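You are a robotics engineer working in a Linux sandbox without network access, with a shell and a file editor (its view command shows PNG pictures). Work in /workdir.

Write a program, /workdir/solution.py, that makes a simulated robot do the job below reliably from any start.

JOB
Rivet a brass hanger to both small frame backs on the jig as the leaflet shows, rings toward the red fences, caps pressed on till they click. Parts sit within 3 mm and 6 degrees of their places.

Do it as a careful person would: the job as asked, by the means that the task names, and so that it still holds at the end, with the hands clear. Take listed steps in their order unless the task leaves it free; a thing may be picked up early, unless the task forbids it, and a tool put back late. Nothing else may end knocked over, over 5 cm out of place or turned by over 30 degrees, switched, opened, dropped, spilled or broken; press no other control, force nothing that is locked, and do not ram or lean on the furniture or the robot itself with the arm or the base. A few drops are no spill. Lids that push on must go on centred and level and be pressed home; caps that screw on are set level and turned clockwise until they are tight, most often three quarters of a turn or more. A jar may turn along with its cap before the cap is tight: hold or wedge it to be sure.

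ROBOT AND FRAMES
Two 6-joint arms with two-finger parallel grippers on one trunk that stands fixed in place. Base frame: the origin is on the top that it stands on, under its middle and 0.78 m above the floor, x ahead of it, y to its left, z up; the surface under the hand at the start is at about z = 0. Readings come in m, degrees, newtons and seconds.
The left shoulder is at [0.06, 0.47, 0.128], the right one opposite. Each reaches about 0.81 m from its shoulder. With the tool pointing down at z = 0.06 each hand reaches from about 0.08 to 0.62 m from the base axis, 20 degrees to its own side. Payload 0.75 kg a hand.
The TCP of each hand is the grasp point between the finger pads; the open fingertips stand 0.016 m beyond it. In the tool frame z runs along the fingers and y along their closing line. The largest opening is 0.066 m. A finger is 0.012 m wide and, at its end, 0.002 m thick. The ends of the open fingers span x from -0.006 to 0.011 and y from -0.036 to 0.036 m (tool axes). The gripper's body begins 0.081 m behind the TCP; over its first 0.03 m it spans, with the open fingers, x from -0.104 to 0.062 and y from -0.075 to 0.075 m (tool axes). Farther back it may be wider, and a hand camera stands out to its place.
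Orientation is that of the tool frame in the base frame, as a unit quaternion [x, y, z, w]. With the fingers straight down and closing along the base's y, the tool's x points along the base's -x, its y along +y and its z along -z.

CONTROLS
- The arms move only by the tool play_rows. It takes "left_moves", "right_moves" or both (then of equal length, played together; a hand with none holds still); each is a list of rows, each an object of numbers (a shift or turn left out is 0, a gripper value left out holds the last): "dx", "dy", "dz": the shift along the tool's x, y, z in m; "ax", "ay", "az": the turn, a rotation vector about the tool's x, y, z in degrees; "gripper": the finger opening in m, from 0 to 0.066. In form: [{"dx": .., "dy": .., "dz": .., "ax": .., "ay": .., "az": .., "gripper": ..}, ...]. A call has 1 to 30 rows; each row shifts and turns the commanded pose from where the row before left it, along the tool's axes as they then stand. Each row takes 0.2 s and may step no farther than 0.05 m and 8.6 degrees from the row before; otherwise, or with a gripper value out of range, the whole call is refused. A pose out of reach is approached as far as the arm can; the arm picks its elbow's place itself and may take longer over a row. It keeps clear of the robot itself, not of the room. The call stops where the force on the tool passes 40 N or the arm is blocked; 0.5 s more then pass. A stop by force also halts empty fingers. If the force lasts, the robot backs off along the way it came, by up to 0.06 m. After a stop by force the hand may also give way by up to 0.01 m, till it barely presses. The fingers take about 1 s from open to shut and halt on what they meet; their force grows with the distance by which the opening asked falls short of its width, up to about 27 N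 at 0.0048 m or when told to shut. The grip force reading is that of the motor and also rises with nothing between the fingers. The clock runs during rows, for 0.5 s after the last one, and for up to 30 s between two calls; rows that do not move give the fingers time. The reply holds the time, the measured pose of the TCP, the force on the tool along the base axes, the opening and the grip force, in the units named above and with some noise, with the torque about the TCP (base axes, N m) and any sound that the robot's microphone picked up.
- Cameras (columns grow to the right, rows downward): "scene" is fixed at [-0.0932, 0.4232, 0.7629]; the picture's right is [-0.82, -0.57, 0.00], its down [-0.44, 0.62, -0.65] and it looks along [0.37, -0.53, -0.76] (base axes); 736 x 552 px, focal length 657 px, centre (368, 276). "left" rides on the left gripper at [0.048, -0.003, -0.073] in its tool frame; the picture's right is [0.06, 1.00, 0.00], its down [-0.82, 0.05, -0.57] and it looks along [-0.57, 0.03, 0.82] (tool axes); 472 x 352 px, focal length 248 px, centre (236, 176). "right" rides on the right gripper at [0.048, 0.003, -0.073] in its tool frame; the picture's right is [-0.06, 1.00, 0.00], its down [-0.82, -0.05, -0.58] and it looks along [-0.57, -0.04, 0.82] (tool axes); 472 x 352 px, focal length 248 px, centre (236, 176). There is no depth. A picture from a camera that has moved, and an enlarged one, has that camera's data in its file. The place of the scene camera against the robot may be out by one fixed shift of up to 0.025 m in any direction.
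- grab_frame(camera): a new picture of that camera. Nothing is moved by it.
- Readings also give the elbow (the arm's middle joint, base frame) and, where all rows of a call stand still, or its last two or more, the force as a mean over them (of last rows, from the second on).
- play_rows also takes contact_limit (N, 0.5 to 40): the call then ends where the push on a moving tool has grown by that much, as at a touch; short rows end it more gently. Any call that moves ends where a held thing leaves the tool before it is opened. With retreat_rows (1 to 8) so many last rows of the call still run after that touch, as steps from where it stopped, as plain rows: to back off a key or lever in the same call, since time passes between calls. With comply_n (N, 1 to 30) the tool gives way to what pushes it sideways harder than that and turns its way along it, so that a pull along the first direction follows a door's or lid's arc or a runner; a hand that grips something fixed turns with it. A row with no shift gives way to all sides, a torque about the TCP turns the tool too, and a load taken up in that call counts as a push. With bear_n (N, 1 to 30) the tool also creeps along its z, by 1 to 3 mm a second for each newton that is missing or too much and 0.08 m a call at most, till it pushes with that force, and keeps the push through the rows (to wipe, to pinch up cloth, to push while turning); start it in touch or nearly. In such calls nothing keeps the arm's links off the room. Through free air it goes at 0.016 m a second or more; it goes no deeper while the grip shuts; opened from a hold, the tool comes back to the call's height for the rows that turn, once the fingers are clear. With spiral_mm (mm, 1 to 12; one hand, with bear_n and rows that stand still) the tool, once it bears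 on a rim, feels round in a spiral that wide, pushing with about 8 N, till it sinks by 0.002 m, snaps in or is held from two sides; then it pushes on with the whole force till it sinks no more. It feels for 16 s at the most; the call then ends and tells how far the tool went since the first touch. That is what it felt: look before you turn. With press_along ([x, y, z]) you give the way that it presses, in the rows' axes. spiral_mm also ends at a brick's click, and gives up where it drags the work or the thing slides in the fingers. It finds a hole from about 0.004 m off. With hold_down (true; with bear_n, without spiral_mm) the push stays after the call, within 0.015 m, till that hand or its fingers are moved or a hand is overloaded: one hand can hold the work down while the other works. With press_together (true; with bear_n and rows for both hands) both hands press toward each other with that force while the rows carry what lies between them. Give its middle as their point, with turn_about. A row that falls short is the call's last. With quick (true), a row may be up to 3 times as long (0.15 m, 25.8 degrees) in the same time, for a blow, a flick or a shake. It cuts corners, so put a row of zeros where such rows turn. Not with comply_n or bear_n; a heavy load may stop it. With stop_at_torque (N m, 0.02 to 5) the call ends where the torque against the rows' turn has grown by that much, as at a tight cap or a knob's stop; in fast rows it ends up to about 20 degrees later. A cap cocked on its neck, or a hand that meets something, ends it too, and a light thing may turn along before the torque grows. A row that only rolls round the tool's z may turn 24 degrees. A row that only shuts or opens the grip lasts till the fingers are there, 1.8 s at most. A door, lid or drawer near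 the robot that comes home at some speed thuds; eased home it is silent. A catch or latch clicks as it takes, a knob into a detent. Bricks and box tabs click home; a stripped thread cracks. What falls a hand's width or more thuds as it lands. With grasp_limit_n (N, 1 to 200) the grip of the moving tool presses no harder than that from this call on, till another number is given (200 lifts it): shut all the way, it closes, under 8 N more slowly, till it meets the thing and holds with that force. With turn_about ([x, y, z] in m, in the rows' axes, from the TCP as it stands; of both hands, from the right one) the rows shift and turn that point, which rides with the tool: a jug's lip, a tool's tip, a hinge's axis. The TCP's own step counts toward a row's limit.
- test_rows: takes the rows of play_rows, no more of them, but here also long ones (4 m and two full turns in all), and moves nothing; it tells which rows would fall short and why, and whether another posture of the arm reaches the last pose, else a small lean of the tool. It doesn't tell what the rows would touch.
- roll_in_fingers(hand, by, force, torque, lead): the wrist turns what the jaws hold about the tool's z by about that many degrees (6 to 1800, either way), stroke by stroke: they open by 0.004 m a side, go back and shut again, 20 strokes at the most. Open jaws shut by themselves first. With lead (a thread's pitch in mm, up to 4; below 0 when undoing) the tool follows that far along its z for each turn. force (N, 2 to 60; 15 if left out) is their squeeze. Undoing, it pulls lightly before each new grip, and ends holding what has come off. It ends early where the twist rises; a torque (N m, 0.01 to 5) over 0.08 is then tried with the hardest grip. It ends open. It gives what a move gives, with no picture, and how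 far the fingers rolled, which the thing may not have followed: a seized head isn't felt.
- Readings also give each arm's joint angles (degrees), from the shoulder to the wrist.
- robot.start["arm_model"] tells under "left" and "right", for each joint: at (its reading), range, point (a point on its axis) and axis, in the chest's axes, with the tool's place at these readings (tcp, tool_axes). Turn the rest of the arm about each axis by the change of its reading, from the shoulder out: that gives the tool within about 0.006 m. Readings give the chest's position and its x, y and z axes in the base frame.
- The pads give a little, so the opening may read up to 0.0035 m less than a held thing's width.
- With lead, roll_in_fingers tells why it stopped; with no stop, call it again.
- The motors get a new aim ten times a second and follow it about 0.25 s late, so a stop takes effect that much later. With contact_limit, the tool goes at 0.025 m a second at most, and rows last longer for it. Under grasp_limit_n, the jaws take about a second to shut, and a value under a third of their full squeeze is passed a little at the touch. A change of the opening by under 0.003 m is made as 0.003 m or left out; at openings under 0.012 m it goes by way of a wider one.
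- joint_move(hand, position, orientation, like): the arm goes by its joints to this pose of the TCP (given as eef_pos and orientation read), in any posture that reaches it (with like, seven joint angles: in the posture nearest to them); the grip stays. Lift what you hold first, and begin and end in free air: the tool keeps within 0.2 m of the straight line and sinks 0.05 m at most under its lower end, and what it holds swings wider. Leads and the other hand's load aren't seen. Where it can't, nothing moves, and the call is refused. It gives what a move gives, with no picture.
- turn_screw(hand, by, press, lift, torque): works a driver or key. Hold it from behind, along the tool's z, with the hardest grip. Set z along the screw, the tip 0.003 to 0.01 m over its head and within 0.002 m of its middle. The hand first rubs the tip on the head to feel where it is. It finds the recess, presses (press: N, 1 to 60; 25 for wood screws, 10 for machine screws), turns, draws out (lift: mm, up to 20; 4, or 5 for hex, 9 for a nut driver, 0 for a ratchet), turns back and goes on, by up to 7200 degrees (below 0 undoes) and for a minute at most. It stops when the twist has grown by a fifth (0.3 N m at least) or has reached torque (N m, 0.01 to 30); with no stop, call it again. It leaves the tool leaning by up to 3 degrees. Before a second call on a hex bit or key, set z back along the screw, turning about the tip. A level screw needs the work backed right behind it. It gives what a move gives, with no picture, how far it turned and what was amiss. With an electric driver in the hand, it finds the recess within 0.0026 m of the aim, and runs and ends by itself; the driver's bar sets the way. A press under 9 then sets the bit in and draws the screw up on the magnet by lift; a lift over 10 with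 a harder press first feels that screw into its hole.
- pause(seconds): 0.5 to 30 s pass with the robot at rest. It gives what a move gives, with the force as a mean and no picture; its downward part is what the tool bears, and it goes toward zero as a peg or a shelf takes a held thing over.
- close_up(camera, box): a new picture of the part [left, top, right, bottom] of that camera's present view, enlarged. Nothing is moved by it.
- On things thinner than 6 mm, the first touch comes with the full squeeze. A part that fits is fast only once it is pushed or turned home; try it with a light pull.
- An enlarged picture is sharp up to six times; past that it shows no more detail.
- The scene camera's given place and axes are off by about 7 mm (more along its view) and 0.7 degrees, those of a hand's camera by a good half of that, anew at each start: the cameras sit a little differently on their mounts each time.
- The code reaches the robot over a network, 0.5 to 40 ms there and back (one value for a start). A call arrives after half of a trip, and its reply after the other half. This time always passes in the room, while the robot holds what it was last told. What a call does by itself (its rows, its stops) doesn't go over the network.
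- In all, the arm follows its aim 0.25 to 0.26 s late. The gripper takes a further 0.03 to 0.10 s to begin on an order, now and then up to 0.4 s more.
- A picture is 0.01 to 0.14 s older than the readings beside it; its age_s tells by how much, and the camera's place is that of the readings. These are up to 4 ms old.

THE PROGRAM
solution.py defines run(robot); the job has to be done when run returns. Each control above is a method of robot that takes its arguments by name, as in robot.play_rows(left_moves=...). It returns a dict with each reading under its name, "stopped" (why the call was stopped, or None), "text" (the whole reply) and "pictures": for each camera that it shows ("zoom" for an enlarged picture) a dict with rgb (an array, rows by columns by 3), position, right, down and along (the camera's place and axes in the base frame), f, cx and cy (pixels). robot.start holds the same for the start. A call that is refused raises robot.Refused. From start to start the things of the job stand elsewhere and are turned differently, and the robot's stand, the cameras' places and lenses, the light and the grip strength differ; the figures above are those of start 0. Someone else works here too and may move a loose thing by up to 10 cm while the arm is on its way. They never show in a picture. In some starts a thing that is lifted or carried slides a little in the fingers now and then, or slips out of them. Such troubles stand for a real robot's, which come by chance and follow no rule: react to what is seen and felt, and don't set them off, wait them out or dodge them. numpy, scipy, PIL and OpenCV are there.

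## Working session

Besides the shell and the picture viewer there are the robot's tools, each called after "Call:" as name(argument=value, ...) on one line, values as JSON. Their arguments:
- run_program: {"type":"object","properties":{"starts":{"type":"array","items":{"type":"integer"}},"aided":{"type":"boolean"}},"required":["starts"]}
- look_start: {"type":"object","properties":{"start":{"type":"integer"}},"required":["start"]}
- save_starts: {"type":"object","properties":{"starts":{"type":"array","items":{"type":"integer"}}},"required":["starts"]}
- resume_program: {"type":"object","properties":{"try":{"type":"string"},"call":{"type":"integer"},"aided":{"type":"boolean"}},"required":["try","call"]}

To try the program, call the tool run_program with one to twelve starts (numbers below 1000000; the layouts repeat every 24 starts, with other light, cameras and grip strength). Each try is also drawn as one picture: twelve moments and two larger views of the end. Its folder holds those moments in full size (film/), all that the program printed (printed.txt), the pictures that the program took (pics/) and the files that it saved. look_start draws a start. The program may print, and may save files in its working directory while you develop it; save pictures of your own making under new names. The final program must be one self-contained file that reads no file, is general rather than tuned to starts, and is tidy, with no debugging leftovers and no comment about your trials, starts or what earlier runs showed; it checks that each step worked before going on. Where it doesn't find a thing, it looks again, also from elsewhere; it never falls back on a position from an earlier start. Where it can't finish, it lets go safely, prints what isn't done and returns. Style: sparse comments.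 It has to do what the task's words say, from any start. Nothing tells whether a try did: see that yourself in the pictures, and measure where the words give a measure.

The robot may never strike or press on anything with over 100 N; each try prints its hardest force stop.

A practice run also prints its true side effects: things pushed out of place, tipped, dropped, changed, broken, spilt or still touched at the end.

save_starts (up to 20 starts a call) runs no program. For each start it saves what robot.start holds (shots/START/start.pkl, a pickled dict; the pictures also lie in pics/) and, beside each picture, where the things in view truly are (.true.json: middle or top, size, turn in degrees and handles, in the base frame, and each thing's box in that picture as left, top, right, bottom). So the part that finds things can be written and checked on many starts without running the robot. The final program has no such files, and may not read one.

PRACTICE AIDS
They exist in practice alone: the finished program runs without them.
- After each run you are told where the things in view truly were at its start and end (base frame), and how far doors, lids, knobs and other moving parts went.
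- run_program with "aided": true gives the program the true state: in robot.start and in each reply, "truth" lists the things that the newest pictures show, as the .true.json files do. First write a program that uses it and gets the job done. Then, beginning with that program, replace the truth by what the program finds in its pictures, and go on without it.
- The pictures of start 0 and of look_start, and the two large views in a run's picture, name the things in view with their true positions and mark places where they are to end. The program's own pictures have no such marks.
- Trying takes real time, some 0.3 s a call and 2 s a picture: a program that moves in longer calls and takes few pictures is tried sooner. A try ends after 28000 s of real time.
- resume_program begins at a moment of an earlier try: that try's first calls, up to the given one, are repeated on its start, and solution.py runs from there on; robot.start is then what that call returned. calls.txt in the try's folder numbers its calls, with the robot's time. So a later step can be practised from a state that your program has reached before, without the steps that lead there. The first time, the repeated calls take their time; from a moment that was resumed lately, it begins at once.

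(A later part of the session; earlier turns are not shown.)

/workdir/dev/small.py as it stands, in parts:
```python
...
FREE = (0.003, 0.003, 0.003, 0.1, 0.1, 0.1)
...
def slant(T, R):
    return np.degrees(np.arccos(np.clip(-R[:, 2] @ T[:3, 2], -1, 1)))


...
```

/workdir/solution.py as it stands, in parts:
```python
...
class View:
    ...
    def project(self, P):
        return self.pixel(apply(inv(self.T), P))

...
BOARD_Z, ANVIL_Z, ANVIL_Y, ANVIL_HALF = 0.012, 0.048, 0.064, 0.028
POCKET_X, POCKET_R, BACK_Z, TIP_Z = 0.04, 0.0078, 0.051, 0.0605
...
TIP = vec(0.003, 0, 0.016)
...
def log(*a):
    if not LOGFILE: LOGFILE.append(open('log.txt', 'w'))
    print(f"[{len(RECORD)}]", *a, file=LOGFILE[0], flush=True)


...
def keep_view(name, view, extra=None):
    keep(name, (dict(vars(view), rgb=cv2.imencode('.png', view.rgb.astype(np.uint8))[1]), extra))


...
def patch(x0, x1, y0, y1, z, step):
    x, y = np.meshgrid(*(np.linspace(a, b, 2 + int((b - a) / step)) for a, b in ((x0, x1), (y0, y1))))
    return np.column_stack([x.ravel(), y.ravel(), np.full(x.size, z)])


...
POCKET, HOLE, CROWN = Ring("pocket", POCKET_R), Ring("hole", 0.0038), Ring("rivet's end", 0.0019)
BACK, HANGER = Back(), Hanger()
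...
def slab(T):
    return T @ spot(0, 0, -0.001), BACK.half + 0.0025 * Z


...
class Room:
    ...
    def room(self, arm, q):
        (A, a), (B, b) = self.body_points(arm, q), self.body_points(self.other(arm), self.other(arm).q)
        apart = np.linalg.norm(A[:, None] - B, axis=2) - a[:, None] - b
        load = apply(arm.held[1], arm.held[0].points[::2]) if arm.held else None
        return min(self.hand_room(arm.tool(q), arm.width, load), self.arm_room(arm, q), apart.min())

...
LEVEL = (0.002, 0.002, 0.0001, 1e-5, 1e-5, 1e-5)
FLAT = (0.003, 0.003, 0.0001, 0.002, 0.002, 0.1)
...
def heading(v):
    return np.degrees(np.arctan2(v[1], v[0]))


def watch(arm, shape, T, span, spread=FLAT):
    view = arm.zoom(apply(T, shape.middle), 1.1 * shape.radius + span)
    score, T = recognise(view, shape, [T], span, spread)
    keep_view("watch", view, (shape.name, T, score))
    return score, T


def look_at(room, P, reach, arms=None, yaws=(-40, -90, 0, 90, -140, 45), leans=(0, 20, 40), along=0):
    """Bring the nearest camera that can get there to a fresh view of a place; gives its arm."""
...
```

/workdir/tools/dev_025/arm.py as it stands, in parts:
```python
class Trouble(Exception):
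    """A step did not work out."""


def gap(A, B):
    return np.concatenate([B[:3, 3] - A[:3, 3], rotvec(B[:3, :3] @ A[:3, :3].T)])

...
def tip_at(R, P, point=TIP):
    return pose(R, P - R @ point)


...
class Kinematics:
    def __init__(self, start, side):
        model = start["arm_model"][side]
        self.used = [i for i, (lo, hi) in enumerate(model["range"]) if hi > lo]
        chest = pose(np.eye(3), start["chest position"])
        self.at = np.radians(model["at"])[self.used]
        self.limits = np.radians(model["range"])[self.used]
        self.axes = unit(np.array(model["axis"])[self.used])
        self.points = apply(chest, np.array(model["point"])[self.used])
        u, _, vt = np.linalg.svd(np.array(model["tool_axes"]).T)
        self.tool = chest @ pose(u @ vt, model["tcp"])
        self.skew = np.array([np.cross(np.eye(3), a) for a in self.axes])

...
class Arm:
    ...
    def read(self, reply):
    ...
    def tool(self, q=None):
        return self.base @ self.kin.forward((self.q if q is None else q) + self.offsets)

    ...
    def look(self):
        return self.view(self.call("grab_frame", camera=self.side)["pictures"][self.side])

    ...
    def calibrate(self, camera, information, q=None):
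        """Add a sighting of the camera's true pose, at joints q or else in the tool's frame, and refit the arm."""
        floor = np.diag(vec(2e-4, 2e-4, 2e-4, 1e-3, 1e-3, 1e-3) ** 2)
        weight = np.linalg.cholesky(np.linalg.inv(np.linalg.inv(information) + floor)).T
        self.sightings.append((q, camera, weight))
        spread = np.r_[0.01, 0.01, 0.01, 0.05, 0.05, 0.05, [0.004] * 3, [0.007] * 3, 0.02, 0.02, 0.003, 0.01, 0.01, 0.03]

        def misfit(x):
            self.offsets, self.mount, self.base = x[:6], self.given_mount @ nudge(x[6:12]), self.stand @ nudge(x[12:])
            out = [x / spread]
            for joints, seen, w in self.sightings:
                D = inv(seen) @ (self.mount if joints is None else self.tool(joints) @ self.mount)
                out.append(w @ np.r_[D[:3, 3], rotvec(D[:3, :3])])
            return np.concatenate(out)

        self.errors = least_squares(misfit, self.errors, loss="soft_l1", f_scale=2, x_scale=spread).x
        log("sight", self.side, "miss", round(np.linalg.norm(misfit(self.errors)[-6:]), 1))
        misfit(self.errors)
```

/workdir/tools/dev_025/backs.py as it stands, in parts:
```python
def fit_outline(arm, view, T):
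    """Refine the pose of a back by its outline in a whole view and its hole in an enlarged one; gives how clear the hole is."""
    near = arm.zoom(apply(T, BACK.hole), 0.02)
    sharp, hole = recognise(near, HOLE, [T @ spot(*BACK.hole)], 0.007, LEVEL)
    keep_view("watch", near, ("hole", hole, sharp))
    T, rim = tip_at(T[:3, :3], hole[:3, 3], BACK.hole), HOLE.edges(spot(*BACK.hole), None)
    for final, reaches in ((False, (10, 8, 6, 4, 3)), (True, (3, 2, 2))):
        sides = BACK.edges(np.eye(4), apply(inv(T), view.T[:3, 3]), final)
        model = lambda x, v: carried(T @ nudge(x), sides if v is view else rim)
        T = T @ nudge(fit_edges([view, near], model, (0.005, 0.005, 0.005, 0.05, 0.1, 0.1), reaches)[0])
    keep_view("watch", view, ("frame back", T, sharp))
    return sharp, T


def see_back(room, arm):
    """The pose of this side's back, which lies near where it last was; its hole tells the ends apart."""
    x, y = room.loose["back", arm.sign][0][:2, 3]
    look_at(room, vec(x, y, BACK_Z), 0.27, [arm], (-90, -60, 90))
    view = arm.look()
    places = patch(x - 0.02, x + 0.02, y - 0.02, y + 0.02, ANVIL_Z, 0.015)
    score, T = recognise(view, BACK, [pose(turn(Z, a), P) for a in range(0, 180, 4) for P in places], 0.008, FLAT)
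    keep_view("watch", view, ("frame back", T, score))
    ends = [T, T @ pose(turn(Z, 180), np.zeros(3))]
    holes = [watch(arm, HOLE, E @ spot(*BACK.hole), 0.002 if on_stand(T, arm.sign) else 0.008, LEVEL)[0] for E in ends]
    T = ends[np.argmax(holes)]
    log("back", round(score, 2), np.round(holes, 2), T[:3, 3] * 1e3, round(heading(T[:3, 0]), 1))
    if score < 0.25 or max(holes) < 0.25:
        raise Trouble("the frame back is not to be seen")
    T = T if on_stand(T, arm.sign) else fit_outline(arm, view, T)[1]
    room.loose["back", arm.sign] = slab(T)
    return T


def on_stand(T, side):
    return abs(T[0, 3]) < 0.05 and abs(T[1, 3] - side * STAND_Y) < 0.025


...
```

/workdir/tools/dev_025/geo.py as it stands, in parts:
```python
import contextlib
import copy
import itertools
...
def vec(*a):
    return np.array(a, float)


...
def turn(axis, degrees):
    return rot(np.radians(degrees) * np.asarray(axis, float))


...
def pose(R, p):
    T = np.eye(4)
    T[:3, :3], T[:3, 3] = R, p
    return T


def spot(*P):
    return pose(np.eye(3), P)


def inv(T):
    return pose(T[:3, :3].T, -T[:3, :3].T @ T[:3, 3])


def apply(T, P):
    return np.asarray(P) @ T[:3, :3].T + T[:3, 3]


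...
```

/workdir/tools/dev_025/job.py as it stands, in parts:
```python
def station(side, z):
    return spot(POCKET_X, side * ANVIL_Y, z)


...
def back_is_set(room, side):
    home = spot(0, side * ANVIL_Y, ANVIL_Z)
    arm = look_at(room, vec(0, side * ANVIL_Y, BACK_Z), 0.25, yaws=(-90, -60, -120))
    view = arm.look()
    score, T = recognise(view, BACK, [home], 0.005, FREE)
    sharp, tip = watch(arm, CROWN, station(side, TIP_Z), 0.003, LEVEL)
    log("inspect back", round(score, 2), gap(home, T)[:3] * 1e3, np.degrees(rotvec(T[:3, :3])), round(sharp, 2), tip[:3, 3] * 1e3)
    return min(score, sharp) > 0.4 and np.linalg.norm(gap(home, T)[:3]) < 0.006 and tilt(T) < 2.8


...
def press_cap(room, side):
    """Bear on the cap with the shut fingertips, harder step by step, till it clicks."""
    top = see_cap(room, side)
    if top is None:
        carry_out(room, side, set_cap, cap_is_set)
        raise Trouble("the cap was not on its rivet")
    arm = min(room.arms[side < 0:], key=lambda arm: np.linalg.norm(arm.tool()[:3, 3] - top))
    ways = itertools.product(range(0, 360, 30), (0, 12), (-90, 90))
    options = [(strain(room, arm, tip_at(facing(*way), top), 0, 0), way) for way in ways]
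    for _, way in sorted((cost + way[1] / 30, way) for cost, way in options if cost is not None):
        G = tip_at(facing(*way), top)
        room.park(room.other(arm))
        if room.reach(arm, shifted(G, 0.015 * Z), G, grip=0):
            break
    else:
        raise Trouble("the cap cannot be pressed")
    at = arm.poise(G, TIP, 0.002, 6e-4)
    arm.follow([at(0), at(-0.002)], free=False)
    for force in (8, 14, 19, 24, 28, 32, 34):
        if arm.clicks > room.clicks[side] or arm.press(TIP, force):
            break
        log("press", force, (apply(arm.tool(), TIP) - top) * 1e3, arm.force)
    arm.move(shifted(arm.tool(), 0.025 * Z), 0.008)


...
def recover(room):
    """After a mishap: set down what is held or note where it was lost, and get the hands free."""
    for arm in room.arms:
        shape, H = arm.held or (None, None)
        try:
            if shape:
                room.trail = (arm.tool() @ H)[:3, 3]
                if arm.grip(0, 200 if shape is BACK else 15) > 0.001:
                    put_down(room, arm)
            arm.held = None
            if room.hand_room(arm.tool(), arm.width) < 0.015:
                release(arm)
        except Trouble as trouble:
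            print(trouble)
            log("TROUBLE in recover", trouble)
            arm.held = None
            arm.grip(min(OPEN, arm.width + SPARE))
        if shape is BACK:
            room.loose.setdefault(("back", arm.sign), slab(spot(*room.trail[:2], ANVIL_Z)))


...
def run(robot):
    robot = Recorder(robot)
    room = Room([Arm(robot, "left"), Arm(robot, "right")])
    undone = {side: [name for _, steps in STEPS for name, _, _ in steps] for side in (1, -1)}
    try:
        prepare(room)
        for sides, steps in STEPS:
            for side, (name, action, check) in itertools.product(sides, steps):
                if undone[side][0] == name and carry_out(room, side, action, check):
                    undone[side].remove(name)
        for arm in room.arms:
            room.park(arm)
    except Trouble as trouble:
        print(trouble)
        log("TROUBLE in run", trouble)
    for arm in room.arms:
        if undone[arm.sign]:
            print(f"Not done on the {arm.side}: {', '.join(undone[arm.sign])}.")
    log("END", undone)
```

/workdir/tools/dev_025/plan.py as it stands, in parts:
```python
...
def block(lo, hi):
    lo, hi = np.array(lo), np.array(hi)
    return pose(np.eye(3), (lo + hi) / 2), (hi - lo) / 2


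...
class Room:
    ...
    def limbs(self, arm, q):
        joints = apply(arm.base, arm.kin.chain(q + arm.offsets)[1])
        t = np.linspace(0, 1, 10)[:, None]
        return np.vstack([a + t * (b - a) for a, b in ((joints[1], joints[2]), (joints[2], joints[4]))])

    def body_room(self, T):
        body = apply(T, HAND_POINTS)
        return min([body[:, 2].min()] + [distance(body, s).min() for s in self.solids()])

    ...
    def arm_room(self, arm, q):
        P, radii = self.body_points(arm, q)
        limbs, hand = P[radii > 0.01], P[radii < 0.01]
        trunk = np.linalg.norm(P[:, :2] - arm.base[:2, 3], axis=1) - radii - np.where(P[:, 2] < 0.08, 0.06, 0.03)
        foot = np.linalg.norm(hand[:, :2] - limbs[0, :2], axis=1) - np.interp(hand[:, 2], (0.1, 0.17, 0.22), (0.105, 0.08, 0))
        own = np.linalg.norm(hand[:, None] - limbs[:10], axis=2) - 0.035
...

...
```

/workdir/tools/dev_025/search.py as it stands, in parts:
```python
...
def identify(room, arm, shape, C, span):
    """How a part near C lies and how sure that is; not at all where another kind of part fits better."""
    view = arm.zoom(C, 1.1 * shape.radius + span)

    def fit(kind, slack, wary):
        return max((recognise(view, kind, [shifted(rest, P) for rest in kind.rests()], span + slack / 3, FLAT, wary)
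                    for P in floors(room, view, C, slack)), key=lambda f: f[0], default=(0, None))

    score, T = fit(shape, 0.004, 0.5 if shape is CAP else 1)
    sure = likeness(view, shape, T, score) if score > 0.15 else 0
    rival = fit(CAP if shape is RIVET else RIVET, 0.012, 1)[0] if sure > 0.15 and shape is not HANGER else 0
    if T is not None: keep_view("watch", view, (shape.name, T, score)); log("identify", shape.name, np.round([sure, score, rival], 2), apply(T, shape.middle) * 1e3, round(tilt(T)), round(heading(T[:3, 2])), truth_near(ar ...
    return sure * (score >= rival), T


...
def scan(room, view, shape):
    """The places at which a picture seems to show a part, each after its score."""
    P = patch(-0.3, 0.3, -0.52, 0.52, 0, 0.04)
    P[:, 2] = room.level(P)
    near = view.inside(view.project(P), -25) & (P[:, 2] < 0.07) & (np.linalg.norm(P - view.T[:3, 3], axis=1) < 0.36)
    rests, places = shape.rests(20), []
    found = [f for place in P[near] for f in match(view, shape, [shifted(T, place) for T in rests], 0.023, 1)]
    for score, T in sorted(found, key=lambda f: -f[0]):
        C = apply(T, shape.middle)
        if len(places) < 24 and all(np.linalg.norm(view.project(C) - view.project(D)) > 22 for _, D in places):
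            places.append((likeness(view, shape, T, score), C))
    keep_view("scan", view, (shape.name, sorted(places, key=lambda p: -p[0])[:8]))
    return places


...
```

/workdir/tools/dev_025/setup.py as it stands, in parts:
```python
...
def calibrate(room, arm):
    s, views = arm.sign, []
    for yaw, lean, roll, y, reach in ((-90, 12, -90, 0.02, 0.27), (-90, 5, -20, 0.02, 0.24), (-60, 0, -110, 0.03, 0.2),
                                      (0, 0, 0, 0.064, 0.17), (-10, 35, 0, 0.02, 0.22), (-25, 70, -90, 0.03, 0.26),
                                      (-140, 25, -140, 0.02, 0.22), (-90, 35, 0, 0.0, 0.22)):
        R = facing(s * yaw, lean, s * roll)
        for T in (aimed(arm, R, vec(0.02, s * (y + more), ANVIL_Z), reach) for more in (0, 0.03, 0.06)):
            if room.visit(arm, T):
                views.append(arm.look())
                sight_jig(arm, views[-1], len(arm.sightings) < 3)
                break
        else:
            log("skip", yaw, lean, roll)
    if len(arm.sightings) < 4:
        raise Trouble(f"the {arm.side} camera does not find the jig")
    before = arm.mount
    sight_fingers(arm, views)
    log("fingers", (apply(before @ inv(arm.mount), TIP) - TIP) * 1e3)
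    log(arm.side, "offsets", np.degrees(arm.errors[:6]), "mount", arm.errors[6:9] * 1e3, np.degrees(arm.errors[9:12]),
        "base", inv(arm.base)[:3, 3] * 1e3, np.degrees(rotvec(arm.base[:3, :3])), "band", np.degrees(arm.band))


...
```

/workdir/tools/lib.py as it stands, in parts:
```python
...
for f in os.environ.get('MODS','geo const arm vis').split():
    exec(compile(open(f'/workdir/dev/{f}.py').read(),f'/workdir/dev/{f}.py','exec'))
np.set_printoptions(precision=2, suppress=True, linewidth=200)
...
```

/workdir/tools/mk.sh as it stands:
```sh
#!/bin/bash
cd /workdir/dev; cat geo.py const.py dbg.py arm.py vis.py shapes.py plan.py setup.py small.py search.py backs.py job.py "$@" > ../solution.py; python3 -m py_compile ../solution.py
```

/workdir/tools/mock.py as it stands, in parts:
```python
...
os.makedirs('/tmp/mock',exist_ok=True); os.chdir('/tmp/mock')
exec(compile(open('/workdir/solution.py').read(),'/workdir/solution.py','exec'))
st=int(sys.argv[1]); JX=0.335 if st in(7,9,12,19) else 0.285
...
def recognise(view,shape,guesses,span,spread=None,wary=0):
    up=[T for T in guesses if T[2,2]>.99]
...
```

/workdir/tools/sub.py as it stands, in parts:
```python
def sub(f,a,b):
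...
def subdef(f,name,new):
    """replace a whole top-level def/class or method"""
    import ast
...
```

View /tmp/a.png

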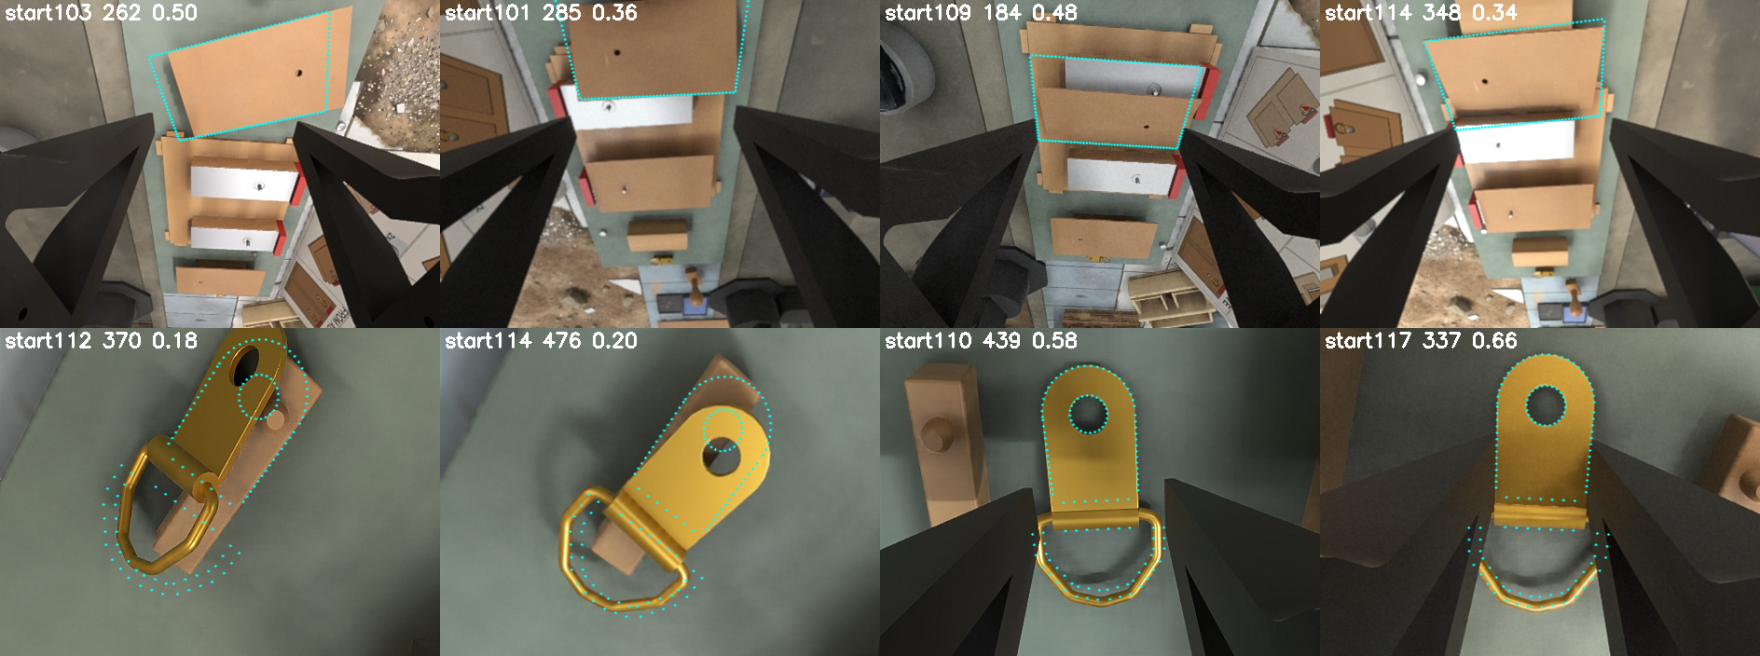

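```bash
cd /workdir; python3 - <<'E'
exec(open('tools/sub.py').read())
subdef('backs.py','see_back','''def see_back(room, arm):
    """The pose of this side's back, which lies near where it last was; its hole tells the ends apart."""
    x, y = room.loose["back", arm.sign][0][:2, 3]
    for far in (0.02, 0.06):
        look_at(room, vec(x, y, BACK_Z), 0.27, [arm], (-90, -60, 90))
        view = arm.look()
        places = patch(x - far, x + far, y - far, y + far, ANVIL_Z, 0.015)
        score, T = recognise(view, BACK, [pose(turn(Z, a), P) for a in range(0, 180, 4) for P in places], 0.008, FLAT)
        keep_view("watch", view, ("frame back", T, score))
        ends, span = [T, T @ pose(turn(Z, 180), np.zeros(3))], 0.002 if on_stand(T, arm.sign) else 0.008
        holes = [watch(arm, HOLE, E @ spot(*BACK.hole), span, LEVEL)[0] for E in ends]
        T = ends[np.argmax(holes)]
        log("back", round(score, 2), np.round(holes, 2), T[:3, 3] * 1e3, round(heading(T[:3, 0]), 1))
        if min(score, max(holes)) > 0.25:
            T = T if on_stand(T, arm.sign) else fit_outline(arm, view, T)[1]
            room.loose["back", arm.sign] = slab(T)
            return T
    raise Trouble("the frame back is not to be seen")
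''')
sub('arm.py','''    """A step did not work out."""
''','''    """A step did not work out."""


MISHAPS = Trouble, ValueError, cv2.error
''')
sub('job.py','''            except Trouble as trouble:
                print(trouble)
                log("TROUBLE", trouble''','''            except MISHAPS as trouble:
                print(trouble)
                log("TROUBLE", trouble''')
sub('job.py','''        except Trouble as trouble:
            print(trouble)
            log("TROUBLE in recover"''','''        except MISHAPS as trouble:
            print(trouble)
            log("TROUBLE in recover"''')
sub('job.py','''    except Trouble as trouble:
        print(trouble)
        log("TROUBLE in run"''','''    except MISHAPS as trouble:
        print(trouble)
        log("TROUBLE in run"''')
sub('search.py','''    if T is not None: keep_view("watch", view, (shape.name, T, score)); log("identify",''','''    T is None or keep_view("watch", view, (shape.name, T, score)) or log("identify",''')
sub('setup.py','''        else:
            log("skip", yaw, lean, roll)
''','')
sub('setup.py','''    before = arm.mount
''','')
sub('setup.py','''    log("fingers", (apply(before @ inv(arm.mount), TIP) - TIP) * 1e3)
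''','')
sub('arm.py','''        log("sight", self.side, "miss", round(np.linalg.norm(misfit(self.errors)[-6:]), 1))
''','')
sub('job.py','''        log("press", force,''','''        log("press", force,''')
sub('geo.py','''import contextlib
''','''"""Rivet a brass hanger to both frame backs: rivets, backs, hangers, then caps pressed on till they click."""

import contextlib
''')
E
cat > tools/strip.py <<'E'
import ast,re
src=''.join(open(f'/workdir/dev/{f}.py').read() for f in 'geo const arm vis shapes plan setup small search backs job'.split())
DEBUG={'log','keep','keep_view','Recorder'}
drop=set()
for n in ast.walk(ast.parse(src)):
    if isinstance(n,(ast.Expr,ast.Assign)) and any(isinstance(m,ast.Name) and m.id in DEBUG for m in ast.walk(n)):
        drop|=set(range(n.lineno,n.end_lineno+1))
out='\n'.join(l for i,l in enumerate(src.split('\n'),1) if i not in drop)
out=re.sub(r'\n{4,}','\n\n\n',out)
open('/workdir/solution.py','w').write(out)
tree=ast.parse(out)
names=[n.id for n in ast.walk(tree) if isinstance(n,ast.Name) and isinstance(n.ctx,ast.Load)]
attrs=[n.attr for n in ast.walk(tree) if isinstance(n,ast.Attribute) and isinstance(n.ctx,ast.Load)]
for n in ast.walk(tree):
    if isinstance(n,(ast.FunctionDef,ast.ClassDef)) and n.name not in names+attrs+['run','__init__']: print('unused def',n.name)
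    if isinstance(n,ast.Attribute) and isinstance(n.ctx,ast.Store) and n.attr not in attrs: print('unused attr',n.attr)
    if isinstance(n,ast.FunctionDef):
        ld={m.id for m in ast.walk(n) if isinstance(m,ast.Name) and isinstance(m.ctx,ast.Load)}
        st={m.id for m in ast.walk(n) if isinstance(m,ast.Name) and isinstance(m.ctx,ast.Store)}|{a.arg for a in n.args.args}
        if st-ld-{'_','self'}: print('unused in',n.name,st-ld-{'_','self'})
for n in tree.body:
    if isinstance(n,ast.Assign):
        for m in ast.walk(n):
            if isinstance(m,ast.Name) and isinstance(m.ctx,ast.Store) and m.id not in names: print('unused global',m.id)
L=out.split('\n'); print(len(L),'lines; longest',max(map(len,L)),'; over 130:',sum(len(l)>130 for l in L),'; over 120:',sum(len(l)>120 for l in L))
E
tools/mk.sh && OMP_NUM_THREADS=1 timeout 500 python3 tools/mock.py 12 | tail -5; tail -2 /tmp/mock/log.txt; python3 tools/strip.py; grep -n "truth\|log(\|keep\|pickle\|open(\|#" solution.py
```

```text
time 43.67520308494568
[297] inspect cap 0.8 [0. 0. 0.] [0. 0. 0.]
[299] END {1: [], -1: []}
unused def rectangle
unused in back_is_set {'tip'}
unused in edges {'eye'}
1755 lines; longest 133 ; over 130: 1 ; over 120: 18
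20:    return v / np.linalg.norm(v, axis=-1, keepdims=True)
130:# Lengths in metres. The working frame has its origin on the table under the jig's middle, x toward the fences.
369:        Small steps and reversals stick, so each try is a hop along a slope on which every joint keeps moving.
490:    return np.clip(np.log(smooth[..., 0] / smooth[..., 1]), -0.15, 0.75)
783:    """What the arms have to keep clear of."""
790:            block((-0.5, -0.8, -0.05), (0.062, 0.8, 0)), block((0, -0.8, -0.05), (0.16, 0.209, 0)),  # paving
792:            block((-0.14, -0.34, -0.05), (0.14, 0.34, BOARD_Z)), block((-0.115, -0.13, 0), (0.115, 0.13, 0.019)),  # board, jig
793:            (pose(turn(Y, 25), (0.245, -0.1, 0.12)), vec(0.03, 0.215, 0.155)),  # leaflet
794:            (pose(turn(Z, -75), (-0.075, 0.4, 0.039)), vec(0.031, 0.016, 0.039)),  # stamp
795:            (pose(turn(Z, 26), (0.2, -0.46, 0.038)), vec(0.09, 0.095, 0.038)),  # caddy
796:            block((-0.1, -0.9, 0), (0.18, -0.6, 0.16)), block((-0.125, 0.49, 0), (0.35, 0.7, 0.035))]  # boards, ink pad, rubble
1245:    image = np.log(cv2.GaussianBlur(view.rgb, (0, 0), mm / 6) + 15)
1468:    """The tool pose that has a held back's hole at a rivet's tip, sloping no more than keeps the hand off the bench."""
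```

```bash
cd /workdir; python3 - <<'E'
exec(open('tools/sub.py').read())
import re
s=open('dev/geo.py').read()
s=re.sub(r'def rectangle\(.*?\n\n\n','',s,flags=re.S,count=1); open('dev/geo.py','w').write(s)
sub('job.py','''    sharp, tip = watch(arm, CROWN, station(side, TIP_Z), 0.003, LEVEL)
''','''    sharp, _ = watch(arm, CROWN, station(side, TIP_Z), 0.003, LEVEL)
''')
sub('job.py',''', round(sharp, 2), tip[:3, 3] * 1e3)
    return min(''',''', round(sharp, 2))
    return min(''')
E
python3 tools/strip.py; awk 'length>120 {print NR": "$0}' solution.py
```

```text
unused in edges {'eye'}
1750 lines; longest 133 ; over 130: 1 ; over 120: 18
288:         """Whether the robot itself would let the arm run through these joint positions, with leeway at the onward ones."""
369:         curves = [((a - b) / 0.016, (a + b - 2 * goal) / 2 / 0.008 ** 2) for a, b in ends if a is not None and b is not None]
418:         spread = np.r_[0.01, 0.01, 0.01, 0.05, 0.05, 0.05, [0.004] * 3, [0.007] * 3, 0.02, 0.02, 0.003, 0.01, 0.01, 0.03]
508:     parts = [(patch(-0.05, 0.08, -0.012, 0.012, 0.018, 0.02), 0.35), (patch(-0.1, -0.09, -0.11, 0.11, 0.018, 0.03), 0.35),
545:         tilts = np.radians(np.stack(np.meshgrid(*[np.arange(-10, 10.1, 1)] * 2, np.arange(-8, 8.1, 2)), -1).reshape(-1, 3))
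564:         for start, way, length in ((near, vec(0.2235, s * 0.362, -1), 0.045), (far, vec(-0.168, 0, -1), 0.05), (far, X, 0.008)):
787:             block((-0.14, -0.34, -0.05), (0.14, 0.34, BOARD_Z)), block((-0.115, -0.13, 0), (0.115, 0.13, 0.019)),  # board, jig
791:             block((-0.1, -0.9, 0), (0.18, -0.6, 0.16)), block((-0.125, 0.49, 0), (0.35, 0.7, 0.035))]  # boards, ink pad, rubble
794:             self.fixed += [block((-0.06, y - h, 0), (0.091, y + h, ANVIL_Z)), block((0.091, y - h, 0), (0.103, y + h, 0.058)),
851:         foot = np.linalg.norm(hand[:, :2] - limbs[0, :2], axis=1) - np.interp(hand[:, 2], (0.1, 0.17, 0.22), (0.105, 0.08, 0))
1089:             cost += slant(T, R) / 30 + max(0, 0.5 - cover) * 4 + 8 * np.sin(askew) + 12 * max(0, np.sin(2 * askew) - 0.5)
1104:         others.append(([tip_at(turn(tool[:3, 1], a) @ T[:3, :3], C, shape.middle) for a in range(-swing, swing + 1, 8)], FREE, lead))
1234:         cv2.fillConvexPoly(mask, cv2.convexHull(view.project(apply(T, np.vstack(rims)[:, :3])).round().astype(np.int32)), 1)
1265:     """The pose of a part near T as seen from close by, or None. A lying cap is seen from an end, to tell which it is."""
1266:     C, endways = apply(T, shape.middle), dict(yaws=(0, 180, -35, 35, -145, 145), leans=(25, 10, -10), along=heading(T[:3, 2]))
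1332:             places = [C for _, C in places if self.likely(C) > 0.02 and all(np.hypot(*(C - P)[:2]) > r for P, r in skip)]
1348:     """Refine the pose of a back by its outline in a whole view and its hole in an enlarged one; gives how clear the hole is."""
1437:             free = min([0.012] + [room.body_room(P) for P in poses] + [0.002 + room.arm_room(arm, q) / 3 for q in joints])
```

```bash
cd /workdir; python3 - <<'E'
exec(open('tools/sub.py').read())
sub('arm.py','Whether the robot itself would let the arm run through these joint positions, with leeway at the onward ones.','Whether the robot would let the arm run through these joint positions, with leeway at the onward ones.')
sub('arm.py','''        curves = [((a - b) / 0.016, (a + b - 2 * goal) / 2 / 0.008 ** 2) for a, b in ends if a is not None and b is not None]
''','''        curves = [((a - b) / 0.016, (a + b - 2 * goal) / 2 / 0.008 ** 2)
                  for a, b in ends if a is not None and b is not None]
''')
sub('arm.py','''        spread = np.r_[0.01, 0.01, 0.01, 0.05, 0.05, 0.05, [0.004] * 3, [0.007] * 3, 0.02, 0.02, 0.003, 0.01, 0.01, 0.03]
''','''        spread = np.r_[np.repeat((0.01, 0.05, 0.004, 0.007), 3), 0.02, 0.02, 0.003, 0.01, 0.01, 0.03]
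''')
sub('vis.py','''    parts = [(patch(-0.05, 0.08, -0.012, 0.012, 0.018, 0.02), 0.35), (patch(-0.1, -0.09, -0.11, 0.11, 0.018, 0.03), 0.35),
''','''    parts = [(patch(-0.05, 0.08, -0.012, 0.012, 0.018, 0.02), 0.35),
             (patch(-0.1, -0.09, -0.11, 0.11, 0.018, 0.03), 0.35),
''')
sub('vis.py','''        tilts = np.radians(np.stack(np.meshgrid(*[np.arange(-10, 10.1, 1)] * 2, np.arange(-8, 8.1, 2)), -1).reshape(-1, 3))
''','''        tilts = np.radians(list(itertools.product(range(-10, 11), range(-10, 11), range(-8, 9, 2))))
''')
sub('vis.py','''        for start, way, length in ((near, vec(0.2235, s * 0.362, -1), 0.045), (far, vec(-0.168, 0, -1), 0.05), (far, X, 0.008)):
''','''        ridges = (near, vec(0.2235, s * 0.362, -1), 0.045), (far, vec(-0.168, 0, -1), 0.05), (far, X, 0.008)
        for start, way, length in ridges:
''')
sub('plan.py','''            block((-0.14, -0.34, -0.05), (0.14, 0.34, BOARD_Z)), block((-0.115, -0.13, 0), (0.115, 0.13, 0.019)),  # board, jig
''','''            block((-0.14, -0.34, -0.05), (0.14, 0.34, BOARD_Z)),  # board
            block((-0.115, -0.13, 0), (0.115, 0.13, 0.019)),  # jig
''')
sub('plan.py','''            block((-0.1, -0.9, 0), (0.18, -0.6, 0.16)), block((-0.125, 0.49, 0), (0.35, 0.7, 0.035))]  # boards, ink pad, rubble
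''','''            block((-0.1, -0.9, 0), (0.18, -0.6, 0.16)),  # spare boards
            block((-0.125, 0.49, 0), (0.35, 0.7, 0.035))]  # ink pad and rubble
''')
sub('plan.py','''ANVIL_Z)), block((0.091, y - h, 0), (0.103, y + h, 0.058)),
''','''ANVIL_Z)),
                           block((0.091, y - h, 0), (0.103, y + h, 0.058)),
''')
sub('plan.py','''        foot = np.linalg.norm(hand[:, :2] - limbs[0, :2], axis=1) - np.interp(hand[:, 2], (0.1, 0.17, 0.22), (0.105, 0.08, 0))
''','''        foot = np.linalg.norm(hand[:, :2] - limbs[0, :2], axis=1)
        foot -= np.interp(hand[:, 2], (0.1, 0.17, 0.22), (0.105, 0.08, 0))
''')
sub('small.py','''            cost += slant(T, R) / 30 + max(0, 0.5 - cover) * 4 + 8 * np.sin(askew) + 12 * max(0, np.sin(2 * askew) - 0.5)
''','''            cost += slant(T, R) / 30 + max(0, 0.5 - cover) * 4
            cost += 8 * np.sin(askew) + 12 * max(0, np.sin(2 * askew) - 0.5)
''')
sub('small.py','''        others.append(([tip_at(turn(tool[:3, 1], a) @ T[:3, :3], C, shape.middle) for a in range(-swing, swing + 1, 8)], FREE, lead))
''','''        swung = [tip_at(turn(tool[:3, 1], a) @ T[:3, :3], C, shape.middle) for a in range(-swing, swing + 1, 8)]
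        others.append((swung, FREE, lead))
''')
sub('search.py','''        cv2.fillConvexPoly(mask, cv2.convexHull(view.project(apply(T, np.vstack(rims)[:, :3])).round().astype(np.int32)), 1)
''','''        pixels = view.project(apply(T, np.vstack(rims)[:, :3]))
        cv2.fillConvexPoly(mask, cv2.convexHull(pixels.round().astype(np.int32)), 1)
''')
sub('search.py','The pose of a part near T as seen from close by, or None. A lying cap is seen from an end, to tell which it is.','The pose of a part near T as seen from close by, or None. A lying cap is seen endways, to tell its ends apart.')
sub('search.py','''    C, endways = apply(T, shape.middle), dict(yaws=(0, 180, -35, 35, -145, 145), leans=(25, 10, -10), along=heading(T[:3, 2]))
''','''    C = apply(T, shape.middle)
    endways = dict(yaws=(0, 180, -35, 35, -145, 145), leans=(25, 10, -10), along=heading(T[:3, 2]))
''')
sub('search.py','''            places = [C for _, C in places if self.likely(C) > 0.02 and all(np.hypot(*(C - P)[:2]) > r for P, r in skip)]
''','''            places = [C for _, C in places
                      if self.likely(C) > 0.02 and all(np.hypot(*(C - P)[:2]) > r for P, r in skip)]
''')
sub('backs.py','Refine the pose of a back by its outline in a whole view and its hole in an enlarged one; gives how clear the hole is.',"Refine a back's pose by its outline in a whole view and its hole in an enlarged one, and rate the hole.")
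sub('backs.py','''            free = min([0.012] + [room.body_room(P) for P in poses] + [0.002 + room.arm_room(arm, q) / 3 for q in joints])
''','''            free = min(0.012, *map(room.body_room, poses), *(0.002 + room.arm_room(arm, q) / 3 for q in joints))
''')
sub('search.py','A lying cap is seen endways, to tell its ends apart.','A lying cap is viewed endways to tell its ends.')
E
tools/mk.sh && OMP_NUM_THREADS=1 timeout 500 python3 tools/mock.py 20 | tail -3; tail -1 /tmp/mock/log.txt; python3 tools/strip.py; awk 'length>120 {print NR": "$0}' solution.py; OMP_NUM_THREADS=1 timeout 500 python3 tools/mock.py 6 | tail -3; diff -r tools/dev_025 dev | grep -c '^[<>]'; md5sum solution.py
```

```text
time 67.07761812210083
[316] END {1: [], -1: []}
unused in edges {'eye'}
1762 lines; longest 120 ; over 130: 0 ; over 120: 0
time 61.953810691833496
106
84069606910c0b86763a9f6ba2919b44  solution.py
```

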